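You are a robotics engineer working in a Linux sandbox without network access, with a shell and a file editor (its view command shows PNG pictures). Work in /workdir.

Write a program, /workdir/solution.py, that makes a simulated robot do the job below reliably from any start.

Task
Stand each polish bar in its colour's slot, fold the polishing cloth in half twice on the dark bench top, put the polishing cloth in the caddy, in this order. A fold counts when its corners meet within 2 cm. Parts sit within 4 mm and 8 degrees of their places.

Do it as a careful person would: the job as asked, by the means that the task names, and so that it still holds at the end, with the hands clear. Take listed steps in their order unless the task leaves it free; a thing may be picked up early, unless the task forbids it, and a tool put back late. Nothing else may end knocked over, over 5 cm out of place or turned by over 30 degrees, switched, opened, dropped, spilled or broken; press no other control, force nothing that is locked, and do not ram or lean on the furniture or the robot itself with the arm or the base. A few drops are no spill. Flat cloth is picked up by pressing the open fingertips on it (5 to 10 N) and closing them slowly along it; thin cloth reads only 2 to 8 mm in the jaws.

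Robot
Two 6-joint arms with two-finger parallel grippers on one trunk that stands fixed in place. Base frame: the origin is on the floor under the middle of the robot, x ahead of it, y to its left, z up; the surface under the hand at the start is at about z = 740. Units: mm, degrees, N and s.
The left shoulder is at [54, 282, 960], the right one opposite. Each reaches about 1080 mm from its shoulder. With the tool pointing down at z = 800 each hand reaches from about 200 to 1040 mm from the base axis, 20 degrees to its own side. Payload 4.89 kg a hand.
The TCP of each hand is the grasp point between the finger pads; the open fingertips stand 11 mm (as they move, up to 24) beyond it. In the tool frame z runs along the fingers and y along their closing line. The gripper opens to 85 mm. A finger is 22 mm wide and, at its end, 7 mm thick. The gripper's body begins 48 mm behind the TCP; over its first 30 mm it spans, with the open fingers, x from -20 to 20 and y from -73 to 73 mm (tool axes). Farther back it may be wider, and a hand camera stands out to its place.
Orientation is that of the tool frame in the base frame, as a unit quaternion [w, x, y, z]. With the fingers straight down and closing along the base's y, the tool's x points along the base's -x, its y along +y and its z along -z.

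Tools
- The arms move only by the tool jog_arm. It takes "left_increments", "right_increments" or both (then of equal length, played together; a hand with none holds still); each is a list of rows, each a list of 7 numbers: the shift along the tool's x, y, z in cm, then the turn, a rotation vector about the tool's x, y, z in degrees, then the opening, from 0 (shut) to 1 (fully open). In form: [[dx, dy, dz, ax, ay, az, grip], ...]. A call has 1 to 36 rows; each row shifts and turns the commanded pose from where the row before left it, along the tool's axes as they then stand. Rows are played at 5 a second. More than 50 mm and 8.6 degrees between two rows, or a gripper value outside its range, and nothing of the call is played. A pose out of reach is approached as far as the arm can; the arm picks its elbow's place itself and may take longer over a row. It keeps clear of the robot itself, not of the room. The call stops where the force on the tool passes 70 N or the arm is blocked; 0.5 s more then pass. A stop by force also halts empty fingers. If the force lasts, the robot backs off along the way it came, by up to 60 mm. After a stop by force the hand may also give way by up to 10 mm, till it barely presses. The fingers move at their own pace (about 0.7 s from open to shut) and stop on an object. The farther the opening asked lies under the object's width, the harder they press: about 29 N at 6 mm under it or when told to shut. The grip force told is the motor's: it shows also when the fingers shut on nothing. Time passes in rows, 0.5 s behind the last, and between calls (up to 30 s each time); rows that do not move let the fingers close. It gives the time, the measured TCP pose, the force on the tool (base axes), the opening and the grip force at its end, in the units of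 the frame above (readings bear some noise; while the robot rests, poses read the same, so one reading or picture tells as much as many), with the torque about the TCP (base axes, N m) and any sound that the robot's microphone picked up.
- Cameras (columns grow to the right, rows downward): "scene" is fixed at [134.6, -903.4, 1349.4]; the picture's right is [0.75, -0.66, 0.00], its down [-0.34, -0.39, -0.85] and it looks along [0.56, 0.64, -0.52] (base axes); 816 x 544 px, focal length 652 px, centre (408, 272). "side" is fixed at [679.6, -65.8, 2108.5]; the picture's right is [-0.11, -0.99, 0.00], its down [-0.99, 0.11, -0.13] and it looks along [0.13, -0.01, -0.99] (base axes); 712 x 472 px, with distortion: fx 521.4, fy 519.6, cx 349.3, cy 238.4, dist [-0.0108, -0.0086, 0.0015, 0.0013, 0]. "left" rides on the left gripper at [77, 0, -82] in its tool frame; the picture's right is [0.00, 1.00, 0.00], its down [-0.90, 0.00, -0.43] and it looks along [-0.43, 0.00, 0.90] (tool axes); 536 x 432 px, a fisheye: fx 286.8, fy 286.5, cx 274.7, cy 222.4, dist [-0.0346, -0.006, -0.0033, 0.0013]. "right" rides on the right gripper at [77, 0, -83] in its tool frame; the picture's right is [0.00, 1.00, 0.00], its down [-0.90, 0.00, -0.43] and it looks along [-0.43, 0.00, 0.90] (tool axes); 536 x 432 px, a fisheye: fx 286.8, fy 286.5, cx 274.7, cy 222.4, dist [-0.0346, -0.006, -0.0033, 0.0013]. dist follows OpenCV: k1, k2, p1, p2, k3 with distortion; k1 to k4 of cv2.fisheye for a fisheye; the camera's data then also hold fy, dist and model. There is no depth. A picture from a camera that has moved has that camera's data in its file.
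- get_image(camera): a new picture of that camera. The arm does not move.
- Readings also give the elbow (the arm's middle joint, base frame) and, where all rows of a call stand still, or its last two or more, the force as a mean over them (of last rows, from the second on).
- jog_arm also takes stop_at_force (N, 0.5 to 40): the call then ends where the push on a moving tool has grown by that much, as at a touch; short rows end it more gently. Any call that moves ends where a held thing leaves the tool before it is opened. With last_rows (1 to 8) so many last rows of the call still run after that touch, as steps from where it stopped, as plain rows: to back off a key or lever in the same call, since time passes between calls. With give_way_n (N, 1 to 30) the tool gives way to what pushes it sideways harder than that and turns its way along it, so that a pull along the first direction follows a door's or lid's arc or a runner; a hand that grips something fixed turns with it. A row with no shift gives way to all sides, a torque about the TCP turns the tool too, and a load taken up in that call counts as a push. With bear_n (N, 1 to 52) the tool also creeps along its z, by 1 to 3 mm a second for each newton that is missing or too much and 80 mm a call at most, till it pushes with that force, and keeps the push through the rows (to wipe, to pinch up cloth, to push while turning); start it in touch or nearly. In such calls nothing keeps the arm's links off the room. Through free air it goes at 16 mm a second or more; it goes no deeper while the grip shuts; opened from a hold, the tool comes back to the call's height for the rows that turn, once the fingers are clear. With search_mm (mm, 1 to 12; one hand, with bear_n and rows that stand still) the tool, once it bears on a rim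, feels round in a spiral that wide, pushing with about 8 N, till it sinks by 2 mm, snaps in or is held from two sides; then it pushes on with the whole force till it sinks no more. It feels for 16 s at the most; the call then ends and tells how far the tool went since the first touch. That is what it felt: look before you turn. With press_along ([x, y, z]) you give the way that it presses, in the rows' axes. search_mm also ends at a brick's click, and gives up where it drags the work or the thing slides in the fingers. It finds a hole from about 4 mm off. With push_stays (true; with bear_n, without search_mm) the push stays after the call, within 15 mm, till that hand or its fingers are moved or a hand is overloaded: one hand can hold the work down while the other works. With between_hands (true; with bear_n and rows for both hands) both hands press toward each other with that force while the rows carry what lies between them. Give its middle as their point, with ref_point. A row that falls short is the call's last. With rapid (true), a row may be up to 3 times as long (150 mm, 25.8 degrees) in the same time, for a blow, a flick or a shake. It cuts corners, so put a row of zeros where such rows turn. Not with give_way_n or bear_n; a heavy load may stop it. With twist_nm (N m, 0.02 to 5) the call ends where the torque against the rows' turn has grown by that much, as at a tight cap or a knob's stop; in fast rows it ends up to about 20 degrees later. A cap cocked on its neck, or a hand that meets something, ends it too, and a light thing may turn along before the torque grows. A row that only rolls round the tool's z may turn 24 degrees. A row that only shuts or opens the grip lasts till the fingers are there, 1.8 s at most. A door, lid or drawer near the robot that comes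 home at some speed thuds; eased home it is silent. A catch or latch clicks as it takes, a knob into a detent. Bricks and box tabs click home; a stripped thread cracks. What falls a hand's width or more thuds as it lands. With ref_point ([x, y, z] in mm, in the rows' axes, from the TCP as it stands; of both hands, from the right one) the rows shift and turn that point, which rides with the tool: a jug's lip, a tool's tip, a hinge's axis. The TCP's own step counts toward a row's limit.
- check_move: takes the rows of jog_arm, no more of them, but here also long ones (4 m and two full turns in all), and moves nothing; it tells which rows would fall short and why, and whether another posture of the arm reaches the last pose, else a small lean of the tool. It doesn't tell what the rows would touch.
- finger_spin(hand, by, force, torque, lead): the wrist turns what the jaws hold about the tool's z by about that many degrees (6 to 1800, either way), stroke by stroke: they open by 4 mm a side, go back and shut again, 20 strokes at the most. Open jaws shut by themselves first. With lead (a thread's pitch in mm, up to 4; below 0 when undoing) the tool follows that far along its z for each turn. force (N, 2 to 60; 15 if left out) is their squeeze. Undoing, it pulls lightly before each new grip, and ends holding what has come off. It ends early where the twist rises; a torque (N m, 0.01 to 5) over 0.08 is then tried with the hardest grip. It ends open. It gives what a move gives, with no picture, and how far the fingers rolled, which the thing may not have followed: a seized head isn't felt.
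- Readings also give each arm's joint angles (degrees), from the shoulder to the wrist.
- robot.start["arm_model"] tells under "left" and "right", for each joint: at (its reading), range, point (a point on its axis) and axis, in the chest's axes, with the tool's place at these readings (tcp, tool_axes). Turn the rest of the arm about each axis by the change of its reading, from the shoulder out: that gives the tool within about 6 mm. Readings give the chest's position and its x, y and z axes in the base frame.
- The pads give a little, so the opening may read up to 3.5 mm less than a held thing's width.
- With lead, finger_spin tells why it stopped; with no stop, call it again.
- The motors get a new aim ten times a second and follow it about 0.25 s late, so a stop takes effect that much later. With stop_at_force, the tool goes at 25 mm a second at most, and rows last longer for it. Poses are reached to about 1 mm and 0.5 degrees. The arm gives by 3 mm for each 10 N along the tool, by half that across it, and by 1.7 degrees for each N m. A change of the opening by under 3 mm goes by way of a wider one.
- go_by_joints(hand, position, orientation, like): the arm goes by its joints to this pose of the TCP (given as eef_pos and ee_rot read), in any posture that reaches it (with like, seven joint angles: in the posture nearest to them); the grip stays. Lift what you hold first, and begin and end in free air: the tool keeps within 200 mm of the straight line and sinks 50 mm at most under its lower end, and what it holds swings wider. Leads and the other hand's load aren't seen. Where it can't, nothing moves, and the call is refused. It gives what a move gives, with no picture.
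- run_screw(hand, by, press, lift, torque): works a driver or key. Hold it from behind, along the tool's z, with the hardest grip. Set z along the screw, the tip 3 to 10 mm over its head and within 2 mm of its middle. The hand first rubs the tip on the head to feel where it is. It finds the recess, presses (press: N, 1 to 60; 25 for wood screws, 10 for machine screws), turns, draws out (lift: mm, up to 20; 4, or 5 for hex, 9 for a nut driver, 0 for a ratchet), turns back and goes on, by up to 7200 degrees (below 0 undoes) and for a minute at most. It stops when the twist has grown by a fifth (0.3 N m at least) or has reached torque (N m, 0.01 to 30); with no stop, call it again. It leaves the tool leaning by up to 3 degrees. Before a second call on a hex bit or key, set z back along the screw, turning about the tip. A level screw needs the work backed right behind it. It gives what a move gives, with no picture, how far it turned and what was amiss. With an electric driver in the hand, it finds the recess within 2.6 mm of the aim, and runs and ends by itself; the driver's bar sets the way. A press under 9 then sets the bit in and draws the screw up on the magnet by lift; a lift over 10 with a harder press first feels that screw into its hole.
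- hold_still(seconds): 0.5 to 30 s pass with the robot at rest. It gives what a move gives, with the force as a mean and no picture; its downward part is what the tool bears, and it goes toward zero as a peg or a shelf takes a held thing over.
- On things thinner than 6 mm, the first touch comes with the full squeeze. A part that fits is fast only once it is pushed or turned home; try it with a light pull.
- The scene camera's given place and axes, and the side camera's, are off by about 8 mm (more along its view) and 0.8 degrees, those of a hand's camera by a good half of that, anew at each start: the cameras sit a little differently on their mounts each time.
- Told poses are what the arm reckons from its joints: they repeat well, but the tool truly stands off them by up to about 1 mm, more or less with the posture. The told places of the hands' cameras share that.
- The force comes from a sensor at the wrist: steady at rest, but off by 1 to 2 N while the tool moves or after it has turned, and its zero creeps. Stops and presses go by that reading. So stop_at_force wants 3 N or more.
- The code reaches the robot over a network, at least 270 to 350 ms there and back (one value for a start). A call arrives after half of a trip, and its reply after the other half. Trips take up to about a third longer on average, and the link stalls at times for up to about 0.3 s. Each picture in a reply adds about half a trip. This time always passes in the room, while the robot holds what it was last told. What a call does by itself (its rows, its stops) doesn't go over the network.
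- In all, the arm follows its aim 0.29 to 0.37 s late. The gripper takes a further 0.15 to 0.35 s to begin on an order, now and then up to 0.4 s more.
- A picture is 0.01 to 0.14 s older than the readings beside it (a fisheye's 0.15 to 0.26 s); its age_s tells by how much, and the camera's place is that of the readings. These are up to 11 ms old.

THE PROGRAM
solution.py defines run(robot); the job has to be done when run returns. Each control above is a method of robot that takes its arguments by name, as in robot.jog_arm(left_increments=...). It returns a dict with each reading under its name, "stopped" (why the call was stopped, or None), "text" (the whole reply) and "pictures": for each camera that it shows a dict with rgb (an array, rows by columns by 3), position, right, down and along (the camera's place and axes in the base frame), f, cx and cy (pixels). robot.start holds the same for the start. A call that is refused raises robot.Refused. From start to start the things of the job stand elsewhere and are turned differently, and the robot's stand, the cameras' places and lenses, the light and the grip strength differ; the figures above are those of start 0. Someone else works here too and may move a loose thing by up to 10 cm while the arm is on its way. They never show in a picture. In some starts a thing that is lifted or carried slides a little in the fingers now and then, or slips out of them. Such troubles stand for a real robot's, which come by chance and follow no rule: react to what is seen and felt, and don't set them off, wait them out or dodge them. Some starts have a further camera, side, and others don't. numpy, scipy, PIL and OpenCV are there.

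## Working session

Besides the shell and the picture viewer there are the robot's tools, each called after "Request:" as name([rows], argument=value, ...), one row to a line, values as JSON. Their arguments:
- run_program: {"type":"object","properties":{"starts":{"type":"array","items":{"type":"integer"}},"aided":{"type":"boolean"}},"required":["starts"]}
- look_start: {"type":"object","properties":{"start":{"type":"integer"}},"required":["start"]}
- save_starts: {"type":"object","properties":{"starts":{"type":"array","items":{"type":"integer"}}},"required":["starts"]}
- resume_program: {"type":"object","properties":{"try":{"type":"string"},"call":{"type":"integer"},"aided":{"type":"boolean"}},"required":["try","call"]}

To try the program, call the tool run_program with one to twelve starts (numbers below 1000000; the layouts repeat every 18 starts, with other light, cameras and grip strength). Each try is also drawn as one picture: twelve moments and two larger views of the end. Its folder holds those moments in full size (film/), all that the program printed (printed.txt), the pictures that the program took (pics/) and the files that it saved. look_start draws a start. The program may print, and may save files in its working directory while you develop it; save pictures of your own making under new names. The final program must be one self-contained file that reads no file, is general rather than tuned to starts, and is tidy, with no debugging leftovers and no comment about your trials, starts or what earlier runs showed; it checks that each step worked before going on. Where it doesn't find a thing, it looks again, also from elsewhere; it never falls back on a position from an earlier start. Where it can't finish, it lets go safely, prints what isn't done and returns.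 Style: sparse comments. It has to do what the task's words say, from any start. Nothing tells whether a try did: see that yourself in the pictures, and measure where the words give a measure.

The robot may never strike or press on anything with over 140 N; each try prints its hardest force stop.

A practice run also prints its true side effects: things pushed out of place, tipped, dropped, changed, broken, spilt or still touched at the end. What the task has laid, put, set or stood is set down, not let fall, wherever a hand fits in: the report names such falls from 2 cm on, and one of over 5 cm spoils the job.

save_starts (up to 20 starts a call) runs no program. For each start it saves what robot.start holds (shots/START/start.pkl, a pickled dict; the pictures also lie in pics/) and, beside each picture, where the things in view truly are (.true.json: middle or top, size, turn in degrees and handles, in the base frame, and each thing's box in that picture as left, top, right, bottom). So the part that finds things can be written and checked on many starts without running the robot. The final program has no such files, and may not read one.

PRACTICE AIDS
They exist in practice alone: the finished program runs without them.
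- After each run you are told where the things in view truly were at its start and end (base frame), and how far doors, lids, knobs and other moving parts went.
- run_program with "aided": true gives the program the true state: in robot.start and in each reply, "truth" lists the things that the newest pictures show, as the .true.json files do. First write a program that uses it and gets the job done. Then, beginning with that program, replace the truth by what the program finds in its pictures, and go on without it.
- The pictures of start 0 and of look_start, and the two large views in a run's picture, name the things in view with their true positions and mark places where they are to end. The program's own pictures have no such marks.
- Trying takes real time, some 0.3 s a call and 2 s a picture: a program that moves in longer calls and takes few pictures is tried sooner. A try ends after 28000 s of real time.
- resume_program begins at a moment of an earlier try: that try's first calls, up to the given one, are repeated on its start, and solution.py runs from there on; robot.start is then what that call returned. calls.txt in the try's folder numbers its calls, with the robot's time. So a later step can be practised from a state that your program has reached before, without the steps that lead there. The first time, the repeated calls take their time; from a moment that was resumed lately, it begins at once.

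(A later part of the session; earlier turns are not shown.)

```bash
cd /workdir && cat src/b_fit.py src/c_arms.py
```

```text
# ---------------------------------------------------------------- rigid things

class Box:
    """A rigid thing with the edges by which it is fitted to pictures."""

    def __init__(self, name, size, centre, axes, spacing, rounding=0.0):
        self.name, self.size, self.centre, self.axes = name, size, np.array(centre, float), axes
        self.rounding, self.quality, self.frame = rounding, 0.0, np.eye(3)
        self.edges = []
        for k in range(3):
            i, j = (k + 1) % 3, (k + 2) % 3
            for a, b in itertools.product((-1, 1), repeat=2):
                n, m = a * np.eye(3)[i], b * np.eye(3)[j]
                self.add_edge((n + m) * size / 2, np.eye(3)[k] * size, spacing, n, m)

    def add_edge(self, middle, span, spacing, face, other_face):
        count = max(int(np.linalg.norm(span) / spacing), 3)
        for t in (np.arange(count) + 0.5) / count - 0.5:
            self.edges.append([middle + 0.88 * t * span, unit(span), face, other_face])

    @property
    def yaw(self):
        return bearing(self.axes[:, 0])

    def world(self, local):
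        return self.centre + np.asarray(local, float) @ self.axes.T

    def local(self, points):
        return (np.asarray(points, float) - self.centre) @ self.axes

    def corners(self):
        return self.world(box_points(*[(-s / 2, s / 2) for s in self.size]))

    def gap(self, points):
        return np.linalg.norm(np.maximum(np.abs(self.local(points)) - self.size / 2, 0), axis=-1)

    def hides(self, eye, points):
        start, half = self.local(eye), self.size / 2 + 1.0
        run = self.local(points) - start
        run[np.abs(run) < 1e-6] = 1e-6
        t0, t1 = (-half - start) / run, (half - start) / run
        enter, leave = np.minimum(t0, t1).max(-1), np.maximum(t0, t1).min(-1)
        return (enter < leave) & (enter < 0.985) & (leave > 0)

    def moved(self, change):
        return self.centre + self.frame @ change[:3], turn(self.frame @ change[3:]) @ self.axes


def make_bar(name, centre, axes):
    return Box(name, BAR, centre, axes, 3.5, BAR_ROUNDING)


def make_caddy(xy, yaw):
    caddy = Box("wood", CADDY, at(xy, BENCH + CADDY[2] / 2), turn(yaw * UP), 9)
    openings = [((TRAY_X, 0), TRAY, 12)] + [((SLOT_X, y), SLOT, 6) for y in SLOT_YS]
    for middle, size, spacing in openings:
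        for k, side in itertools.product((0, 1), (-1, 1)):
            offset = np.eye(3)[k] * side * size[k] / 2
            caddy.add_edge(at(middle, CADDY[2] / 2) + offset, np.eye(3)[1 - k] * size[1 - k], spacing, UP, UP)
    return caddy


def visible_edges(view, box, others, outline_only=False):
    """Points on the box's edges that the view shows: (model points, pixels, outward normals, on outline)."""
    local, along, face, other_face = np.moveaxis(np.array(box.edges), 1, 0)
    sight = unit(box.local(view.position) - local)
    facing = np.stack([(sight * face).sum(1), (sight * other_face).sum(1)])
    outline = (facing.max(0) > 0.08) & (facing.min(0) < -0.03)
    keep = outline.copy() if outline_only else outline | (facing.min(0) > 0.12)
    bulge = unit(face * np.abs(facing[1])[:, None] + other_face * np.abs(facing[0])[:, None])
    local = local + box.rounding * (bulge - face - other_face)
    points = box.world(local)
    pixels = view.project(points)
    normal = unit(view.project(box.world(local + along)) - pixels)[:, ::-1] * [1, -1]
    inward = view.project(box.world(local - face - other_face)) - pixels
    normal *= np.where((inward * normal).sum(1) > 0, -1, 1)[:, None]
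    keep &= view.sees(pixels) & (np.linalg.norm(points - view.position, axis=1) < 620)
    for other in others:
        if other is not box and not (other.name == "wood" and lies_in_tray(box, other)):
            keep &= ~other.hides(view.position, points)
    return local[keep], pixels[keep], normal[keep], outline[keep]


def edge_marks(view, box, others, reach, by_likeness):
    """Where the picture shows the box's edges: (model points, picture normals, offsets, found, on outline)."""
    edges = visible_edges(view, box, others, by_likeness)
    steps = np.arange(-reach - 1.5, reach + 1.6, 0.5)
    line = edges[1][:, None] + edges[2][:, None] * steps[:, None]
    keep = view.sees(line).all(1)
    local, pixels, normal, outline, line = (part[keep] for part in (*edges, line))
    if by_likeness:
        profile = view.sample(view.likeness(box.name), line)
        strength, floor = profile[:, :-4] - profile[:, 4:], 0.15
    else:
        profile = view.sample(view.colour, line)
        strength, floor = np.linalg.norm(profile[:, :-2] - profile[:, 2:], axis=-1)[:, 1:-1], 4.0
    steps = steps[2:-2]
    best = (strength * np.exp(-0.5 * (steps / (1.2 * reach)) ** 2))[:, 1:-1].argmax(1) + 1
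    before, peak, after = (strength[np.arange(len(best)), best + d] for d in (-1, 0, 1))
    shift = np.clip(0.5 * (after - before) / np.maximum(2 * peak - before - after, 1e-6), -1, 1)
    found = (peak > floor) & (np.abs(shift) < 1)
    return local, normal, (pixels * normal).sum(1) + steps[best] + 0.5 * shift, found, outline


def snap(view, box, others, changes):
    """Applies that one of the changes which lays the box's edges best on the picture's."""
    local, _, normal, _ = visible_edges(view, box, others)
    if len(local):
        poses = [box.moved(change) for change in changes]
        pixels = view.project([centre + local @ axes.T for centre, axes in poses])
        step = view.sample(view.colour, pixels + 1.5 * normal) - view.sample(view.colour, pixels - 1.5 * normal)
        score = (np.minimum(np.linalg.norm(step, axis=-1), 35) * view.sees(pixels)).mean(1)
        box.centre, box.axes = poses[score.argmax()]


def lies_in_tray(box, caddy):
    return bool((np.abs(caddy.local(box.centre)[:2] - (TRAY_X, 0)) < TRAY / 2).all())


STANDING = np.array([30, 30, 0, 0, 0, 30.0])
LOOSE = np.array([15, 15, 15, 15, 15, 15.0])
ROUGH = ((10, True), (5, True), (2.5, False), (1.5, False))
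FINE = ((3, False), (1.5, False))


def fit_boxes(views, boxes, others=(), stages=ROUGH, freedom=STANDING, errors=None):
    """Moves the boxes onto their edges in the views; with errors, also corrects the cameras' mounts."""
    free = np.flatnonzero(freedom)
    spread = np.concatenate([np.tile([5, 5, 5, 0.5, 0.5, 0.5], 2 * (errors is not None)), np.tile(freedom[free], len(boxes))])
    first = 12 * (errors is not None)
    for reach, by_likeness in stages:
        marks = []
        for view in views:
            parts = [edge_marks(view, box, [*boxes, *others], reach, by_likeness) for box in boxes]
            owner = np.concatenate([np.full(p[3].sum(), k) for k, p in enumerate(parts)])
            marks.append((view, owner, *(np.concatenate([p[i][p[3]] for p in parts]) for i in range(3))))

        def poses(x):
            changes = np.zeros((len(boxes), 6))
            changes[:, free] = x[first:].reshape(len(boxes), -1)
            return [box.moved(change) for box, change in zip(boxes, changes)]

        def residuals(x):
            centres, axes = map(np.array, zip(*poses(x)))
            out = [0.3 * x / spread]
            for view, owner, local, normal, offset in marks:
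                pose = view.corrected(x[:12].reshape(2, 6)[HANDS.index(view.hand)]) if first else None
                points = centres[owner] + np.einsum("nij,nj->ni", axes[owner], local)
                out.append((view.project(points, pose) * normal).sum(1) - offset)
            return np.concatenate(out)

        x = np.zeros(len(spread))
        if first:
            x[:12] = np.concatenate([errors[hand] for hand in HANDS])
        x = least_squares(residuals, x, loss="cauchy", f_scale=0.3 * reach, max_nfev=12, x_scale=spread, ftol=1e-4).x
        for box, pose in zip(boxes, poses(x)):
            box.centre, box.axes = pose
        if first:
            errors.update(zip(HANDS, x[:12].reshape(2, 6)))
            for view in views:
                view.correct(errors[view.hand])
    for box in boxes:
        box.quality = fit_quality(views, box, [*boxes, *others])


def fit_quality(views, box, others):
    """Share of the visible outline that lies on an edge, times how well the colour inside agrees."""
    hits, inside = [], []
    for view in views:
        local, normal, offset, found, outline = edge_marks(view, box, others, 2.5, False)
        if outline.any():
            miss = np.abs((view.project(box.world(local)) * normal).sum(1) - offset)
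            hits.append((found & (miss < 1.3))[outline])
            inset = local[outline] - 4 * np.sign(local[outline]) * (np.abs(local[outline]) > box.size / 2 - 2.5)
            inside.append(view.sample(view.likeness(box.name), view.project(box.world(inset))))
    if sum(map(len, hits)) < 12:
        return 0.0
    return float(np.concatenate(hits).mean() * min(1, np.concatenate(inside).mean() / 0.55))


def agreement(views, name, points, others=()):
    """Mean likeness over the views of points shaped (..., samples, 3); nearer views count more."""
    total, weights = 0.0, 0.0
    for view in views:
        pixels = view.project(points)
        weight = view.sees(pixels) * np.minimum(1, (300 / np.linalg.norm(points - view.position, axis=-1)) ** 3)
        for other in others:
            weight = weight * ~other.hides(view.position, points)
        total = total + (weight * view.sample(view.likeness(name), pixels)).sum(-1)
        weights = weights + weight.sum(-1)
    return total / (weights + 0.08 * points.shape[-2])


def within_cloth(views, points, others=()):
    """Whether every view of a point shows cloth there."""
    seen, inside = np.zeros(points.shape[:-1], int), np.ones(points.shape[:-1], bool)
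    for view in views:
        pixels = view.project(points)
        sees = view.sees(pixels)
        for other in others:
            sees &= ~other.hides(view.position, points)
        seen += sees
        inside &= ~sees | (view.sample(view.likeness("cloth"), pixels) > 0.15)
    return inside & (seen > 0)


def peaks(score, count, radius):
    tops = np.argwhere((score == ndimage.maximum_filter(score, radius)) & (score > 0.12))
    return sorted(map(tuple, tops), key=lambda cell: -score[cell])[:count]


RESTS = (np.eye(3), turn([0, 90, 0]), turn([90, 0, 0]))


def find_bar(views, name, others, near=None, rests=RESTS[:1]):
    """The bar of this colour, standing or in one of the other rests, or None."""
    plan = Plan((570, -720), (1150, 680), 6) if near is None else Plan(near[:2] - 150, near[:2] + 150, 5)
    caddy = next((box for box in others if box.name == "wood"), None)
    bars = [box for box in others if box is not caddy]
    results = []
    for rest in rests:
        height = np.abs(rest[2]) @ BAR
        levels = BENCH + height * np.array([0.95, 0.8, 0.55, 0.3])
        score = agreement(views, name, np.stack([plan.points(z) for z in levels], -2))
        score -= ndimage.uniform_filter(score, int(130 / plan.step))
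        for cell in peaks(score, 3, int(40 / plan.step)):
            bar = make_bar(name, at(plan.xy[cell], BENCH + height / 2), rest)
            if caddy and caddy.gap(at(bar.centre, BENCH + 10)) == 0:
                bar.centre[2] += CADDY_FLOOR
            shifts = box_points(np.arange(-16, 17, 4), np.arange(-16, 17, 4), [0]) * (1 if rest is RESTS[0] else 1.5)
            inner = box_points(*[np.linspace(3 - s / 2, s / 2 - 3, 3) for s in BAR]) @ rest.T
            turns = np.array([turn(a * UP) for a in range(0, 180, 12)])
            points = bar.centre + shifts[:, None, None] + np.einsum("aij,nj->ani", turns, inner)
            fits = ndimage.uniform_filter1d(agreement(views, name, points), 2, axis=1, mode="wrap")
            i, a = np.unravel_index(fits.argmax(), fits.shape)
            bar.centre, bar.axes = bar.centre + shifts[i], turns[a] @ rest
            if all(dist(bar.centre, other.centre) > 20 for other in bars):
                bar.quality = fits.max()
                results.append((bar, fits.max() * score[cell]))
    return [bar for bar, _ in sorted(results, key=lambda r: -r[1])]


def find_caddy(views):
    """The caddy and the colours of its slots, in the order of SLOT_YS."""
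    plan = Plan((520, -800), (1300, 760), 6)
    wood = agreement(views, "wood", plan.points(BENCH + 22)[..., None, :]).astype(np.float32)
    bench = agreement(views, "bench", plan.points(BENCH + 22)[..., None, :]).astype(np.float32)
    grid = (np.indices((65, 65)).transpose(1, 2, 0) - 32) * plan.step
    best = (-np.inf, None, None)
    for yaw in range(0, 180, 5):
        beyond = (np.abs(grid @ turn(yaw * UP)[:2, :2]) - CADDY[:2] / 2).max(-1)
        inner, ring = (beyond < 0).astype(np.float32), ((beyond > 8) & (beyond < 30)).astype(np.float32)
        score = cv2.filter2D(wood - bench, -1, inner / inner.sum()) + cv2.filter2D(bench - wood, -1, ring / ring.sum())
        best = max(best, (score.max(), yaw, np.unravel_index(score.argmax(), score.shape)), key=lambda b: b[0])
    if best[0] < 0.7:
        return None
    choices = [make_caddy(plan.xy[best[2]], best[1] + flip) for flip in (0, 180)]
    fit_boxes(views, choices[:1], stages=ROUGH[:2])
    choices[1].centre, choices[1].axes = choices[0].moved(np.array([0, 0, 0, 0, 0, 180.0]))
    band = box_points(np.arange(80, 137, 4), np.arange(-104, 105, 4), [12])
    return max(choices, key=lambda c: sum(agreement(views, name, c.world(band)) for name in ("green", "blue", "red")))


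def slot_colours(views, caddy):
    marks = box_points((86.5, 133), (-9, 0, 9), [CADDY[2] / 2])
    points = caddy.world(marks + np.outer(SLOT_YS, [0, 1, 0])[:, None])
    votes = np.array([agreement(views, name, points) for name in COLOURS])
    names, slots = linear_sum_assignment(-votes)
    return {COLOURS[n]: SLOT_YS[s] for n, s in zip(names, slots)}


def refit_bar(views, bar, others, turns=(0, 30, 60, 90, 120, 150)):
    """The best of several fits that begin at different turns."""
    fits = [make_bar(bar.name, bar.centre, turn(a * UP) @ bar.axes) for a in turns]
    for fit in fits:
        fit_boxes(views, [fit], others)
        if fit.quality > 0.9:
            break
    return max(fits, key=lambda fit: fit.quality)


# ---------------------------------------------------------------- arms

SIDE = {"left": 1.0, "right": -1.0}
OTHER = {"left": "right", "right": "left"}
SHOULDER = {hand: np.array([60.0, 420.0 * side, 960.0]) for hand, side in SIDE.items()}
TRAVEL_Z = 925.0


def pose(point, yaw=0.0, lean=0.0, roll=0.0):
    return np.array([*point, yaw, lean, roll], float)


def shifted(p, offset):
    return p + np.array([*offset, 0, 0, 0])


def raised(p, z):
    return shifted(p, (0, 0, max(z - p[2], 0)))


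def angles_of(axes, near_yaw=0.0):
    yaw, roll, pitch = Rotation.from_matrix(axes @ tool()).as_euler("ZXY", degrees=True)
    return near_yaw + wrap(yaw - near_yaw), -pitch, roll


def reach_margin(hand, p):
    """Millimetres of stretch, or degrees of joint travel, that the arm has left at this pose."""
    side, axes = SIDE[hand], tool(*p[3:6])
    wrist = p[:3] - 242 * axes[:, 2] - SHOULDER[hand]
    azimuth = bearing(wrist) + side * np.degrees(np.arcsin(min(134 / np.hypot(*wrist[:2]), 1)))
    normal = heading(azimuth + 90)
    link = unit(np.cross(axes[:, 2], normal))
    stretch = np.linalg.norm((wrist - 100 * link) @ np.column_stack([heading(azimuth), UP]))
    spin = np.degrees(np.arctan2(axes[:, 1] @ link, -axes[:, 0] @ link))
    tilt = np.degrees(np.arcsin(abs(axes[:, 2] @ normal)))
    return min(800 - stretch, stretch - 300, 160 - abs(spin), 165 - abs(p[3] - azimuth), 65 - tilt)


def reaches(hand, *poses):
    return all(reach_margin(hand, p) > 0 for p in poses)


class Arms:
    """Moves the hands through poses (x, y, z, yaw, lean, roll); a seventh number is the opening in mm."""

    def __init__(self, robot):
        self.robot = robot
        self.errors = {hand: np.zeros(6) for hand in HANDS}
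        self.pose = {hand: np.zeros(6) for hand in HANDS}
        self._note(robot.start)
        self.opening = {hand: min(self.width(hand), 85.0) for hand in HANDS}

    def _note(self, reply):
        self.reply = reply
        for hand in HANDS:
            w, *vector = reply[hand + "_ee_rot"]
            axes = Rotation.from_quat([*vector, w]).as_matrix()
            self.pose[hand] = pose(reply[hand + "_eef_pos"], *angles_of(axes, self.pose[hand][3]))

    def width(self, hand):
        return float(self.reply[hand + "_gripper_width"])

    def force(self, hand):
        return np.array(self.reply[hand + "_wrist_force"], float)

    def axes(self, hand):
        return tool(*self.pose[hand][3:])

    def move(self, paths, step=42.0, spin=8.0, least=1, **options):
        """Plays the hands' paths together; returns why the robot stopped early, or None."""
        now = {hand: np.append(self.pose[hand], self.opening[hand]) for hand in paths}
        rows = {hand: [] for hand in paths}
        for k in range(max(map(len, paths.values()))):
            goals = {hand: np.append(path[min(k, len(path) - 1)], now[hand][6])[:7] for hand, path in paths.items()}
            count = int(np.ceil(max(least, *(dist(goals[h][:3], now[h][:3]) / step for h in paths),
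                                    *(np.abs(goals[h] - now[h])[3:6].sum() / spin for h in paths))))
            for hand in paths:
                for a, b in itertools.pairwise(np.linspace(now[hand], goals[hand], count + 1)):
                    axes = tool(*a[3:6])
                    rows[hand].append([*((b - a)[:3] @ axes / 10), *rotvec(axes.T @ tool(*b[3:6])), np.clip(b[6] / 85, 0, 1)])
            now = goals
        total = len(next(iter(rows.values())))
        for part in np.array_split(np.arange(total), -(-total // 36)):
            chunk = {hand: np.array(rows[hand])[part] for hand in paths}
            self._note(self.robot.jog_arm(**{h + "_increments": c.tolist() for h, c in chunk.items()}, **options))
            self.opening.update({hand: 85 * c[-1, 6] for hand, c in chunk.items()})
            if self.reply["stopped"]:
                return self.reply["stopped"]
        return None

    def go(self, hand, *path, **options):
        return self.move({hand: path}, **options)

    def grip(self, hand, opening):
        return self.go(hand, np.append(self.pose[hand], opening))

    def route(self, hand, goal, height=TRAVEL_Z):
        """Up, across and down to the goal; the high parts are drawn in where the arm is too short."""
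        corners = []
        for end in (self.pose[hand], goal):
            corner = raised(end[:6], height)
            for _ in range(40):
                if reaches(hand, corner):
                    break
                corner = shifted(corner, -4 * heading(bearing(corner[:3] - SHOULDER[hand])))
            corners.append(np.append(corner, end[6:]))
        return [*corners, goal]

    def travel(self, goals, height=TRAVEL_Z, **options):
        goals = dict(goals)
        if len(goals) == 1:
            (hand, goal), = goals.items()
            idle = OTHER[hand]
            if SIDE[idle] * (self.pose[idle][1] - goal[1]) < 420:
                goals[idle] = pose((560, 480 * SIDE[idle], 1000))
        return self.move({hand: self.route(hand, goal, height) for hand, goal in goals.items()}, **options)

    def look(self, hand):
        picture = self.robot.get_image(camera=hand)["pictures"][hand]
        return View(hand, picture, self.pose[hand][:3].copy(), self.axes(hand), self.width(hand), self.errors[hand])
```

```bash
cd /workdir && cat src/d_bars.py
```

```text
# ---------------------------------------------------------------- the bench and what is on it

SURVEY = ((720, 470, 1050, 0, 0), (720, 170, 1050, 0, 0), (800, 230, 930, 75, 0), (800, 330, 930, -75, 0),
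          (760, 300, 900, 0, 30), (740, 300, 1000, 0, -15))
LEANS = (0, 8, 14, 18, 22, 26)


class Bench:
    def __init__(self, arms):
        self.arms, self.caddy, self.slots, self.bars, self.views = arms, None, {}, {}, []

    def things(self, but=None):
        return [self.caddy] + [bar for name, bar in self.bars.items() if name != but]

    def slot(self, name, lift=0.0):
        return self.caddy.world([SLOT_X, self.slots[name], CADDY_FLOOR + (BAR[2] - CADDY[2]) / 2 + lift])

    def survey(self, stations=SURVEY, offset=(0, 0, 0)):
        self.views = []
        for x, y, z, yaw, lean in stations:
            goals = {hand: np.append(shifted(pose((x, y - 620 * (hand == "right"), z), yaw, lean), offset), 85) for hand in HANDS}
            self.arms.travel(goals)
            self.views += [self.arms.look(hand) for hand in HANDS]

    def find_all(self):
        for offset in ((0, 0, 0), (-40, 60, 40), (20, -60, 20)):
            self.survey(offset=offset)
            self.caddy = find_caddy(self.views)
            if self.caddy:
                break
        else:
            raise Failure("the caddy was not found")
        for name in COLOURS:
            self.bars.update({name: bar for bar in find_bar(self.views, name, self.things())[:1]})
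        fit_boxes(self.views, self.things(), errors=self.arms.errors, stages=((12, True),) + ROUGH)
        for name in list(self.bars):
            self.bars[name] = refit_bar(self.views, self.bars[name], self.things(name))
        fit_boxes(self.views, self.things(), errors=self.arms.errors, stages=FINE)
        self.slots = slot_colours(self.views, self.caddy)

    def bare(self, points):
        """Whether the survey showed bare bench top at all of these points."""
        return agreement(self.views, "bench", points[..., None, :]).min(-1) > 0.35


def hand_points(opening):
    """Points on the fingers, the gripper's body and the camera, in the tool frame."""
    w, tip = opening / 2, tip_length(opening)
    finger = np.vstack([box_points((-11, 0, 11), (w, w + 7), (tip,)), box_points((-11, 0, 11), (w + 13,), (tip - 10, tip - 25)),
                        box_points((-16, 16), (w + 26,), (-25,)), box_points((-20, 20), (35, 73), (-48,))])
    return np.vstack([finger, finger * [1, -1, 1], box_points((55, 77, 99), (-22, 0, 22), (-65, -100))])


def clearance(p, opening, things):
    points = p[:3] + hand_points(opening) @ tool(*p[3:6]).T
    gaps = [points[:, 2].min() - BENCH + 4]
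    for thing in things:
        gap = thing.gap(points)
        if thing.name == "wood":
            inside = TRAY / 2 - np.abs(thing.local(points)[:, :2] - (TRAY_X, 0))
            gap = np.maximum(gap, np.minimum(inside.min(1), points[:, 2] - BENCH - CADDY_FLOOR + 4))
        gaps.append(gap.min())
    return min(gaps)


def stands(bar):
    return abs(bar.axes[2, 2]) > 0.9


class Grasp:
    """A way to hold a bar: across its side of the given size, with the tool at this yaw and lean."""

    def __init__(self, hand, bar, side, yaw, lean, depth):
        self.hand, self.side, self.depth, self.size, self.opening = hand, side, depth, BAR[side], BAR[side] + 16
        along, tip = tool(yaw, lean)[:, 2], tip_length(self.size)
        if stands(bar):
            point = bar.centre + UP * (BAR[2] - depth) / 2 - along * (tip + depth / 2 / along[2])
        else:
            low = bar.corners()[:, 2].min() + 4 + 11 * abs(np.sin(np.radians(lean)))
            point = at(bar.centre - 6 * np.sign(lean) * heading(yaw), low) - along * tip
        self.pose = pose(point, yaw, lean)
        self.hover = shifted(self.pose, (0, 0, 60 if stands(bar) else 90))
        self.hold(bar, self.pose)

    def hold(self, bar, p):
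        axes = tool(*p[3:])
        self.offset, self.axes = (bar.centre - p[:3]) @ axes, axes.T @ bar.axes

    def bar_at(self, name, p):
        axes = tool(*p[3:])
        bar = make_bar(name, p[:3] + axes @ self.offset, axes @ self.axes)
        bar.frame = axes
        return bar

    def upright_at(self, centre, yaw):
        """The tool pose that stands the held bar there, with the jaws' faces along that yaw."""
        long = self.axes[:, 2]
        leans = [wrap(np.degrees(np.arctan2(-s * long[0], -s * long[2]))) for s in (1, -1)]
        lean = min(leans, key=abs)
        return pose(centre - tool(yaw, lean) @ self.offset, yaw, lean)


def cloth_beside(bench, bar, side):
    """How much cloth stands where the fingers would take this side of the bar, from 0 to 1."""
    spots = box_points((-13, -6, 0, 6, 13), [s * (BAR[side] / 2 + k) for s in (-1, 1) for k in (3, 7, 12)], [BAR[2] / 2 - 19])
    return within_cloth(bench.views, bar.world(spots[:, [1 - side, side, 2]]), bench.things()).mean() if stands(bar) else 0


def grasps(bench, bar):
    """All grasps within reach and with room for the hand, the easiest first."""
    options = []
    for side in (side for side in (1, 0) if abs(bar.axes[2, side]) < 0.5):
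        cloth = cloth_beside(bench, bar, side)
        for hand, flip, lean in itertools.product(HANDS, (90, -90), LEANS if stands(bar) else (25, 38, -52, -65)):
            yaw = wrap(bearing(bar.axes[:, side]) + flip)
            grasp = Grasp(hand, bar, side, yaw, lean, 9 if cloth > 0.15 else 15)
            if reaches(hand, grasp.pose, grasp.hover):
                room = clearance(grasp.pose, grasp.opening, bench.things(bar.name))
                twist = abs(yaw - bearing(bar.centre - SHOULDER[hand]))
                grasp.risk = 6 * max(8 - room, 0) + 200 * max(cloth - 0.15, 0)
                grasp.cost = grasp.risk + twist / 10 + abs(lean) / 3 + abs(bar.centre[1] - SHOULDER[hand][1]) / 50
                options += [grasp] * bool(room > 0)
    return sorted(options, key=lambda grasp: grasp.cost)


def slot_yaw(bench, name, grasp):
    """The yaw at which this grasp takes the bar into its slot, or None."""
    for yaw in sorted((wrap(bench.caddy.yaw + flip) for flip in (0, 180)), key=abs):
        if grasp.side == 1 and reaches(grasp.hand, *(grasp.upright_at(bench.slot(name, lift), yaw) for lift in (0, 82))):
            return yaw
    return None


def direct_grasp(bench, bar):
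    options = grasps(bench, bar) if stands(bar) else []
    safe = (grasp for grasp in options if grasp.risk < options[0].risk + 20)
    return next((grasp for grasp in safe if slot_yaw(bench, bar.name, grasp) is not None), None)


def stopover(bench, bar, grasp):
    """A pose that stands the held bar on bare bench, where a hand can take it on to its slot."""
    things = bench.things(bar.name)
    spots = Plan((660, -560), (920, 420), 30).points(BENCH).reshape(-1, 3)
    spots = spots[bench.bare(spots[:, None] + box_points((-35, 0, 35), (-35, 0, 35), [0]))]
    room = np.min([thing.gap(spots + 20 * UP) for thing in things], 0)
    cost = np.linalg.norm(spots - bar.centre, axis=1) + 8 * np.maximum(80 - room, 0) + 2 * np.maximum(spots[:, 0] - 760, 0)
    for spot in spots[np.argsort(cost)][:150]:
        for yaw in sorted((0, 45, -45, 90, -90), key=lambda a: abs(a - grasp.pose[3])):
            goal = grasp.upright_at(spot + UP * BAR[2] / 2, yaw)
            if reaches(grasp.hand, goal, shifted(goal, (0, 0, 90))) and clearance(goal, grasp.opening, things) > 12:
                if direct_grasp(bench, grasp.bar_at(bar.name, goal)):
                    return goal
    return None


def plan_bar(bench, name):
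    """A grasp, and a stopover if that grasp cannot take the bar to its slot."""
    bar = bench.bars[name]
    grasp = direct_grasp(bench, bar)
    if grasp:
        return grasp, None
    for grasp in grasps(bench, bar)[:6]:
        goal = stopover(bench, bar, grasp)
        if goal is not None:
            return grasp, goal
    return None, None


# ---------------------------------------------------------------- the bars

GOOD_FIT = 0.5


def look_for_bar(bench, name, views, near=None):
    """Fits the bar anew from these views, standing or lying; returns whether it was found."""
    others = bench.things(name)
    for rests in (RESTS[:1], RESTS[1:]):
        fits = [refit_bar(views, bar, others, (0, 90)) for bar in find_bar(views, name, others, near, rests)[:3]]
        best = max(fits, key=lambda bar: bar.quality, default=None)
        if best and best.quality > GOOD_FIT + 0.1:
            bench.bars[name] = best
            return True
    return False


def search_bar(bench, name, hand=None):
    """Looks round the place where the bar was last, then over the whole bench."""
    arms, last = bench.arms, bench.bars.pop(name, None)
    if last and hand:
        views = []
        for side in (-1, 1):
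            azimuth = bearing(last.centre - SHOULDER[hand]) + 30 * side
            goal = pose(at(last.centre - 90 * heading(azimuth), 960), azimuth, 5)
            arms.travel({hand: np.append(arms.route(hand, goal)[1], 85)})
            views.append(arms.look(hand))
        if look_for_bar(bench, name, views, last.centre):
            return True
    for offset in ((0, 0, 0), (40, -70, 0)):
        bench.survey(offset=offset)
        if look_for_bar(bench, name, bench.views):
            return True
    return False


def holds_bar(arms, grasp):
    return abs(arms.width(grasp.hand) - grasp.size + 1) < 4


def pick_bar(bench, name):
    """Returns the grasp and the stopover, if any, once the bar is held and lifted."""
    arms = bench.arms
    grasp, goal = plan_bar(bench, name)
    if grasp is None:
        return None, None
    hand, bar = grasp.hand, bench.bars[name]
    arms.travel({hand: np.append(grasp.hover, 70)})
    fit = refit_bar([arms.look(hand)], bar, bench.things(name), (0, 25, -25))
    note('refit', fit, bar)
    if fit.quality < GOOD_FIT:
        search_bar(bench, name, hand)
        return None, None
    bench.bars[name] = fit
    yaw = grasp.pose[3] + wrap(bearing(fit.axes[:, grasp.side]) + 90 - grasp.pose[3], 180)
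    grasp = Grasp(hand, fit, grasp.side, yaw, grasp.pose[4], grasp.depth)
    if dist(fit.centre, bar.centre) > 12 or reach_margin(hand, grasp.pose) < -5:
        return None, None
    arms.go(hand, np.append(grasp.hover, grasp.opening), shifted(grasp.pose, (0, 0, 26 if stands(fit) else 44)), step=25)
    if not arms.go(hand, grasp.pose, step=5, stop_at_force=8):
        arms.grip(hand, 0)
        if holds_bar(arms, grasp):
            arms.go(hand, shifted(arms.pose[hand], (0, 0, 12)), grasp.hover, step=20)
            return grasp, goal
        arms.grip(hand, grasp.opening)
    arms.go(hand, grasp.hover)
    search_bar(bench, name, hand)
    return None, None


def check_hold(bench, name, grasp):
    """Measures how the bar sits in the fingers; returns the view, or None if the bar is gone."""
    arms, hand = bench.arms, grasp.hand
    if not holds_bar(arms, grasp):
        return None
    view = arms.look(hand)
    fits = []
    for span, swing in ((3, 0), (20, 24)):
        fit = grasp.bar_at(name, arms.pose[hand])
        snap(view, fit, (), [(x, 0, z, 0, a, 0) for x in np.linspace(-span, span, min(2 * span + 1, 21))
                             for z in range(-2, 15) for a in range(-swing, swing + 1, 3)])
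        fit_boxes([view], [fit], stages=FINE, freedom=np.array([2, 1, 2, 0, swing / 12, 0]))
        note('hold', fit, ((fit.centre - grasp.bar_at(name, arms.pose[hand]).centre) @ arms.axes(hand)).round(1))
        fits.append(fit)
    bar = fits[fits[1].quality > fits[0].quality + 0.2]
    if bar.quality > GOOD_FIT:
        grasp.hold(bar, arms.pose[hand])
    return view


def release_bar(arms, grasp, gap):
    arms.grip(grasp.hand, grasp.size + gap)
    arms.go(grasp.hand, shifted(arms.pose[grasp.hand], (0, 0, 25)), step=10)
    arms.go(grasp.hand, arms.route(grasp.hand, arms.pose[grasp.hand])[0])


def stand_bar(bench, name, grasp, goal):
    arms, hand = bench.arms, grasp.hand
    centre = grasp.bar_at(name, goal).centre
    arms.travel({hand: shifted(goal, (0, 0, 45))}, height=TRAVEL_Z + 15, step=32)
    if check_hold(bench, name, grasp) is None:
        return False
    goal = grasp.upright_at(centre, goal[3])
    arms.go(hand, shifted(goal, (0, 0, 45)), shifted(goal, (0, 0, 10)), step=20)
    arms.go(hand, shifted(goal, (0, 0, -4)), step=5, stop_at_force=5)
    held = holds_bar(arms, grasp)
    bench.bars[name] = grasp.bar_at(name, goal)
    release_bar(arms, grasp, 16)
    return held


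def track_caddy(bench, view, held):
    """Refines the caddy's place from a close view; returns whether it is still about there."""
    fit, others = make_caddy(bench.caddy.centre, bench.caddy.yaw), [*bench.bars.values(), held]
    snap(view, fit, others, [(x, y, 0, 0, 0, a) for x in range(-6, 7, 2) for y in range(-6, 7, 2) for a in (-1.5, 0, 1.5)])
    fit_boxes([view], [fit], others, stages=FINE)
    note('caddy', fit, bench.caddy)
    if fit.quality > GOOD_FIT:
        bench.caddy = fit
    return fit.quality > GOOD_FIT


def tipped(p, pivot, degrees):
    """The pose swung about its closing line through the pivot."""
    swing = turn(-degrees * heading(p[3] + 90))
    return pose(pivot + swing @ (p[:3] - pivot), p[3], p[4] + degrees)


def slot_bar(bench, name, grasp):
    """Takes the held bar into its slot as far as the fingers fit; after a miss, with one edge first."""
    arms, hand = bench.arms, grasp.hand
    yaw, depth = slot_yaw(bench, name, grasp), CADDY[2] - CADDY_FLOOR
    bench.bars.pop(name)
    crowded = any(dist(bar.centre, bench.slot(name)) < 50 for bar in bench.bars.values())

    def above(lift, ahead=0.0, aside=0.0):
        angle = yaw + wrap(bench.caddy.yaw - yaw, 180)
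        return grasp.upright_at(bench.slot(name, lift) + ahead * heading(angle) + aside * heading(angle + 90), angle)

    arms.travel({hand: above(depth + 52)}, height=TRAVEL_Z + 10, step=32)
    for tilt, aside in ((0, 0), (14, 0), (14, 1.5), (14, -1.5), (0, 0), (14, 3), (14, -3)):
        view = check_hold(bench, name, grasp)
        if view is None:
            return
        track_caddy(bench, view, grasp.bar_at(name, arms.pose[hand]))
        entered = above(depth - 6, -tilt / 10, aside)
        edge = bench.slot(name, depth - BAR[2] / 2) - SLOT[0] / 2 * heading(entered[3])
        entry = shifted(tipped(entered, edge, tilt), tilt / 2 * heading(entered[3]))
        fingertips = above(0)[:3] + tip_length(grasp.size) * tool(*above(0)[3:])[:, 2]
        lift = max(bench.slot(name, BAR[2] / 2)[2] - 2 - fingertips[2], 0) if crowded else -3
        arms.go(hand, shifted(entry, 45 * UP), shifted(entry, 16 * UP), step=20)
        righting = [tipped(entered, edge, angle) for angle in range(tilt, -1, -7)]
        arms.go(hand, shifted(entry, 12 * UP), entry, *righting, above(lift, 0, aside), step=5, spin=3, stop_at_force=6)
        short = arms.pose[hand][2] - above(0)[2]
        note('short', short, lift)
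        if short < depth - 11 and holds_bar(arms, grasp):
            return release_bar(arms, grasp, 4.5)
        arms.go(hand, shifted(arms.pose[hand], 25 * UP), above(depth + 30), step=15)
    raise Failure("the " + name + " bar would not go into its slot")


def in_slot(bench, name, view):
    bar = make_bar(name, bench.slot(name), bench.caddy.axes)
    snap(view, bar, bench.things(name), [(x, y, z, 0, 0, 0) for x in (-2, 0, 2) for y in (-2, 0, 2) for z in range(0, 30, 2)])
    fit_boxes([view], [bar], bench.things(name), stages=FINE, freedom=np.array([2, 2, 2, 0, 0, 0]))
    note('in slot', bar)
    if bar.quality > 0.4 and dist(bar.centre, bench.slot(name)) < 7:
        bench.bars[name] = make_bar(name, bench.slot(name), bench.caddy.axes)
        return True
    return False


def place_bar(bench, name):
    arms = bench.arms
    for _ in range(8):
        if name not in bench.bars and not search_bar(bench, name):
            return False
        if dist(bench.bars[name].centre[:2], bench.slot(name)[:2]) < 6:
            return True
        grasp, goal = pick_bar(bench, name)
        if grasp is None or (goal is not None and stand_bar(bench, name, grasp, goal)):
            continue
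        if goal is None:
            slot_bar(bench, name, grasp)
            if in_slot(bench, name, arms.look(grasp.hand)):
                return True
        bench.bars[name] = grasp.bar_at(name, arms.pose[grasp.hand])
        search_bar(bench, name, grasp.hand)
    return False
```

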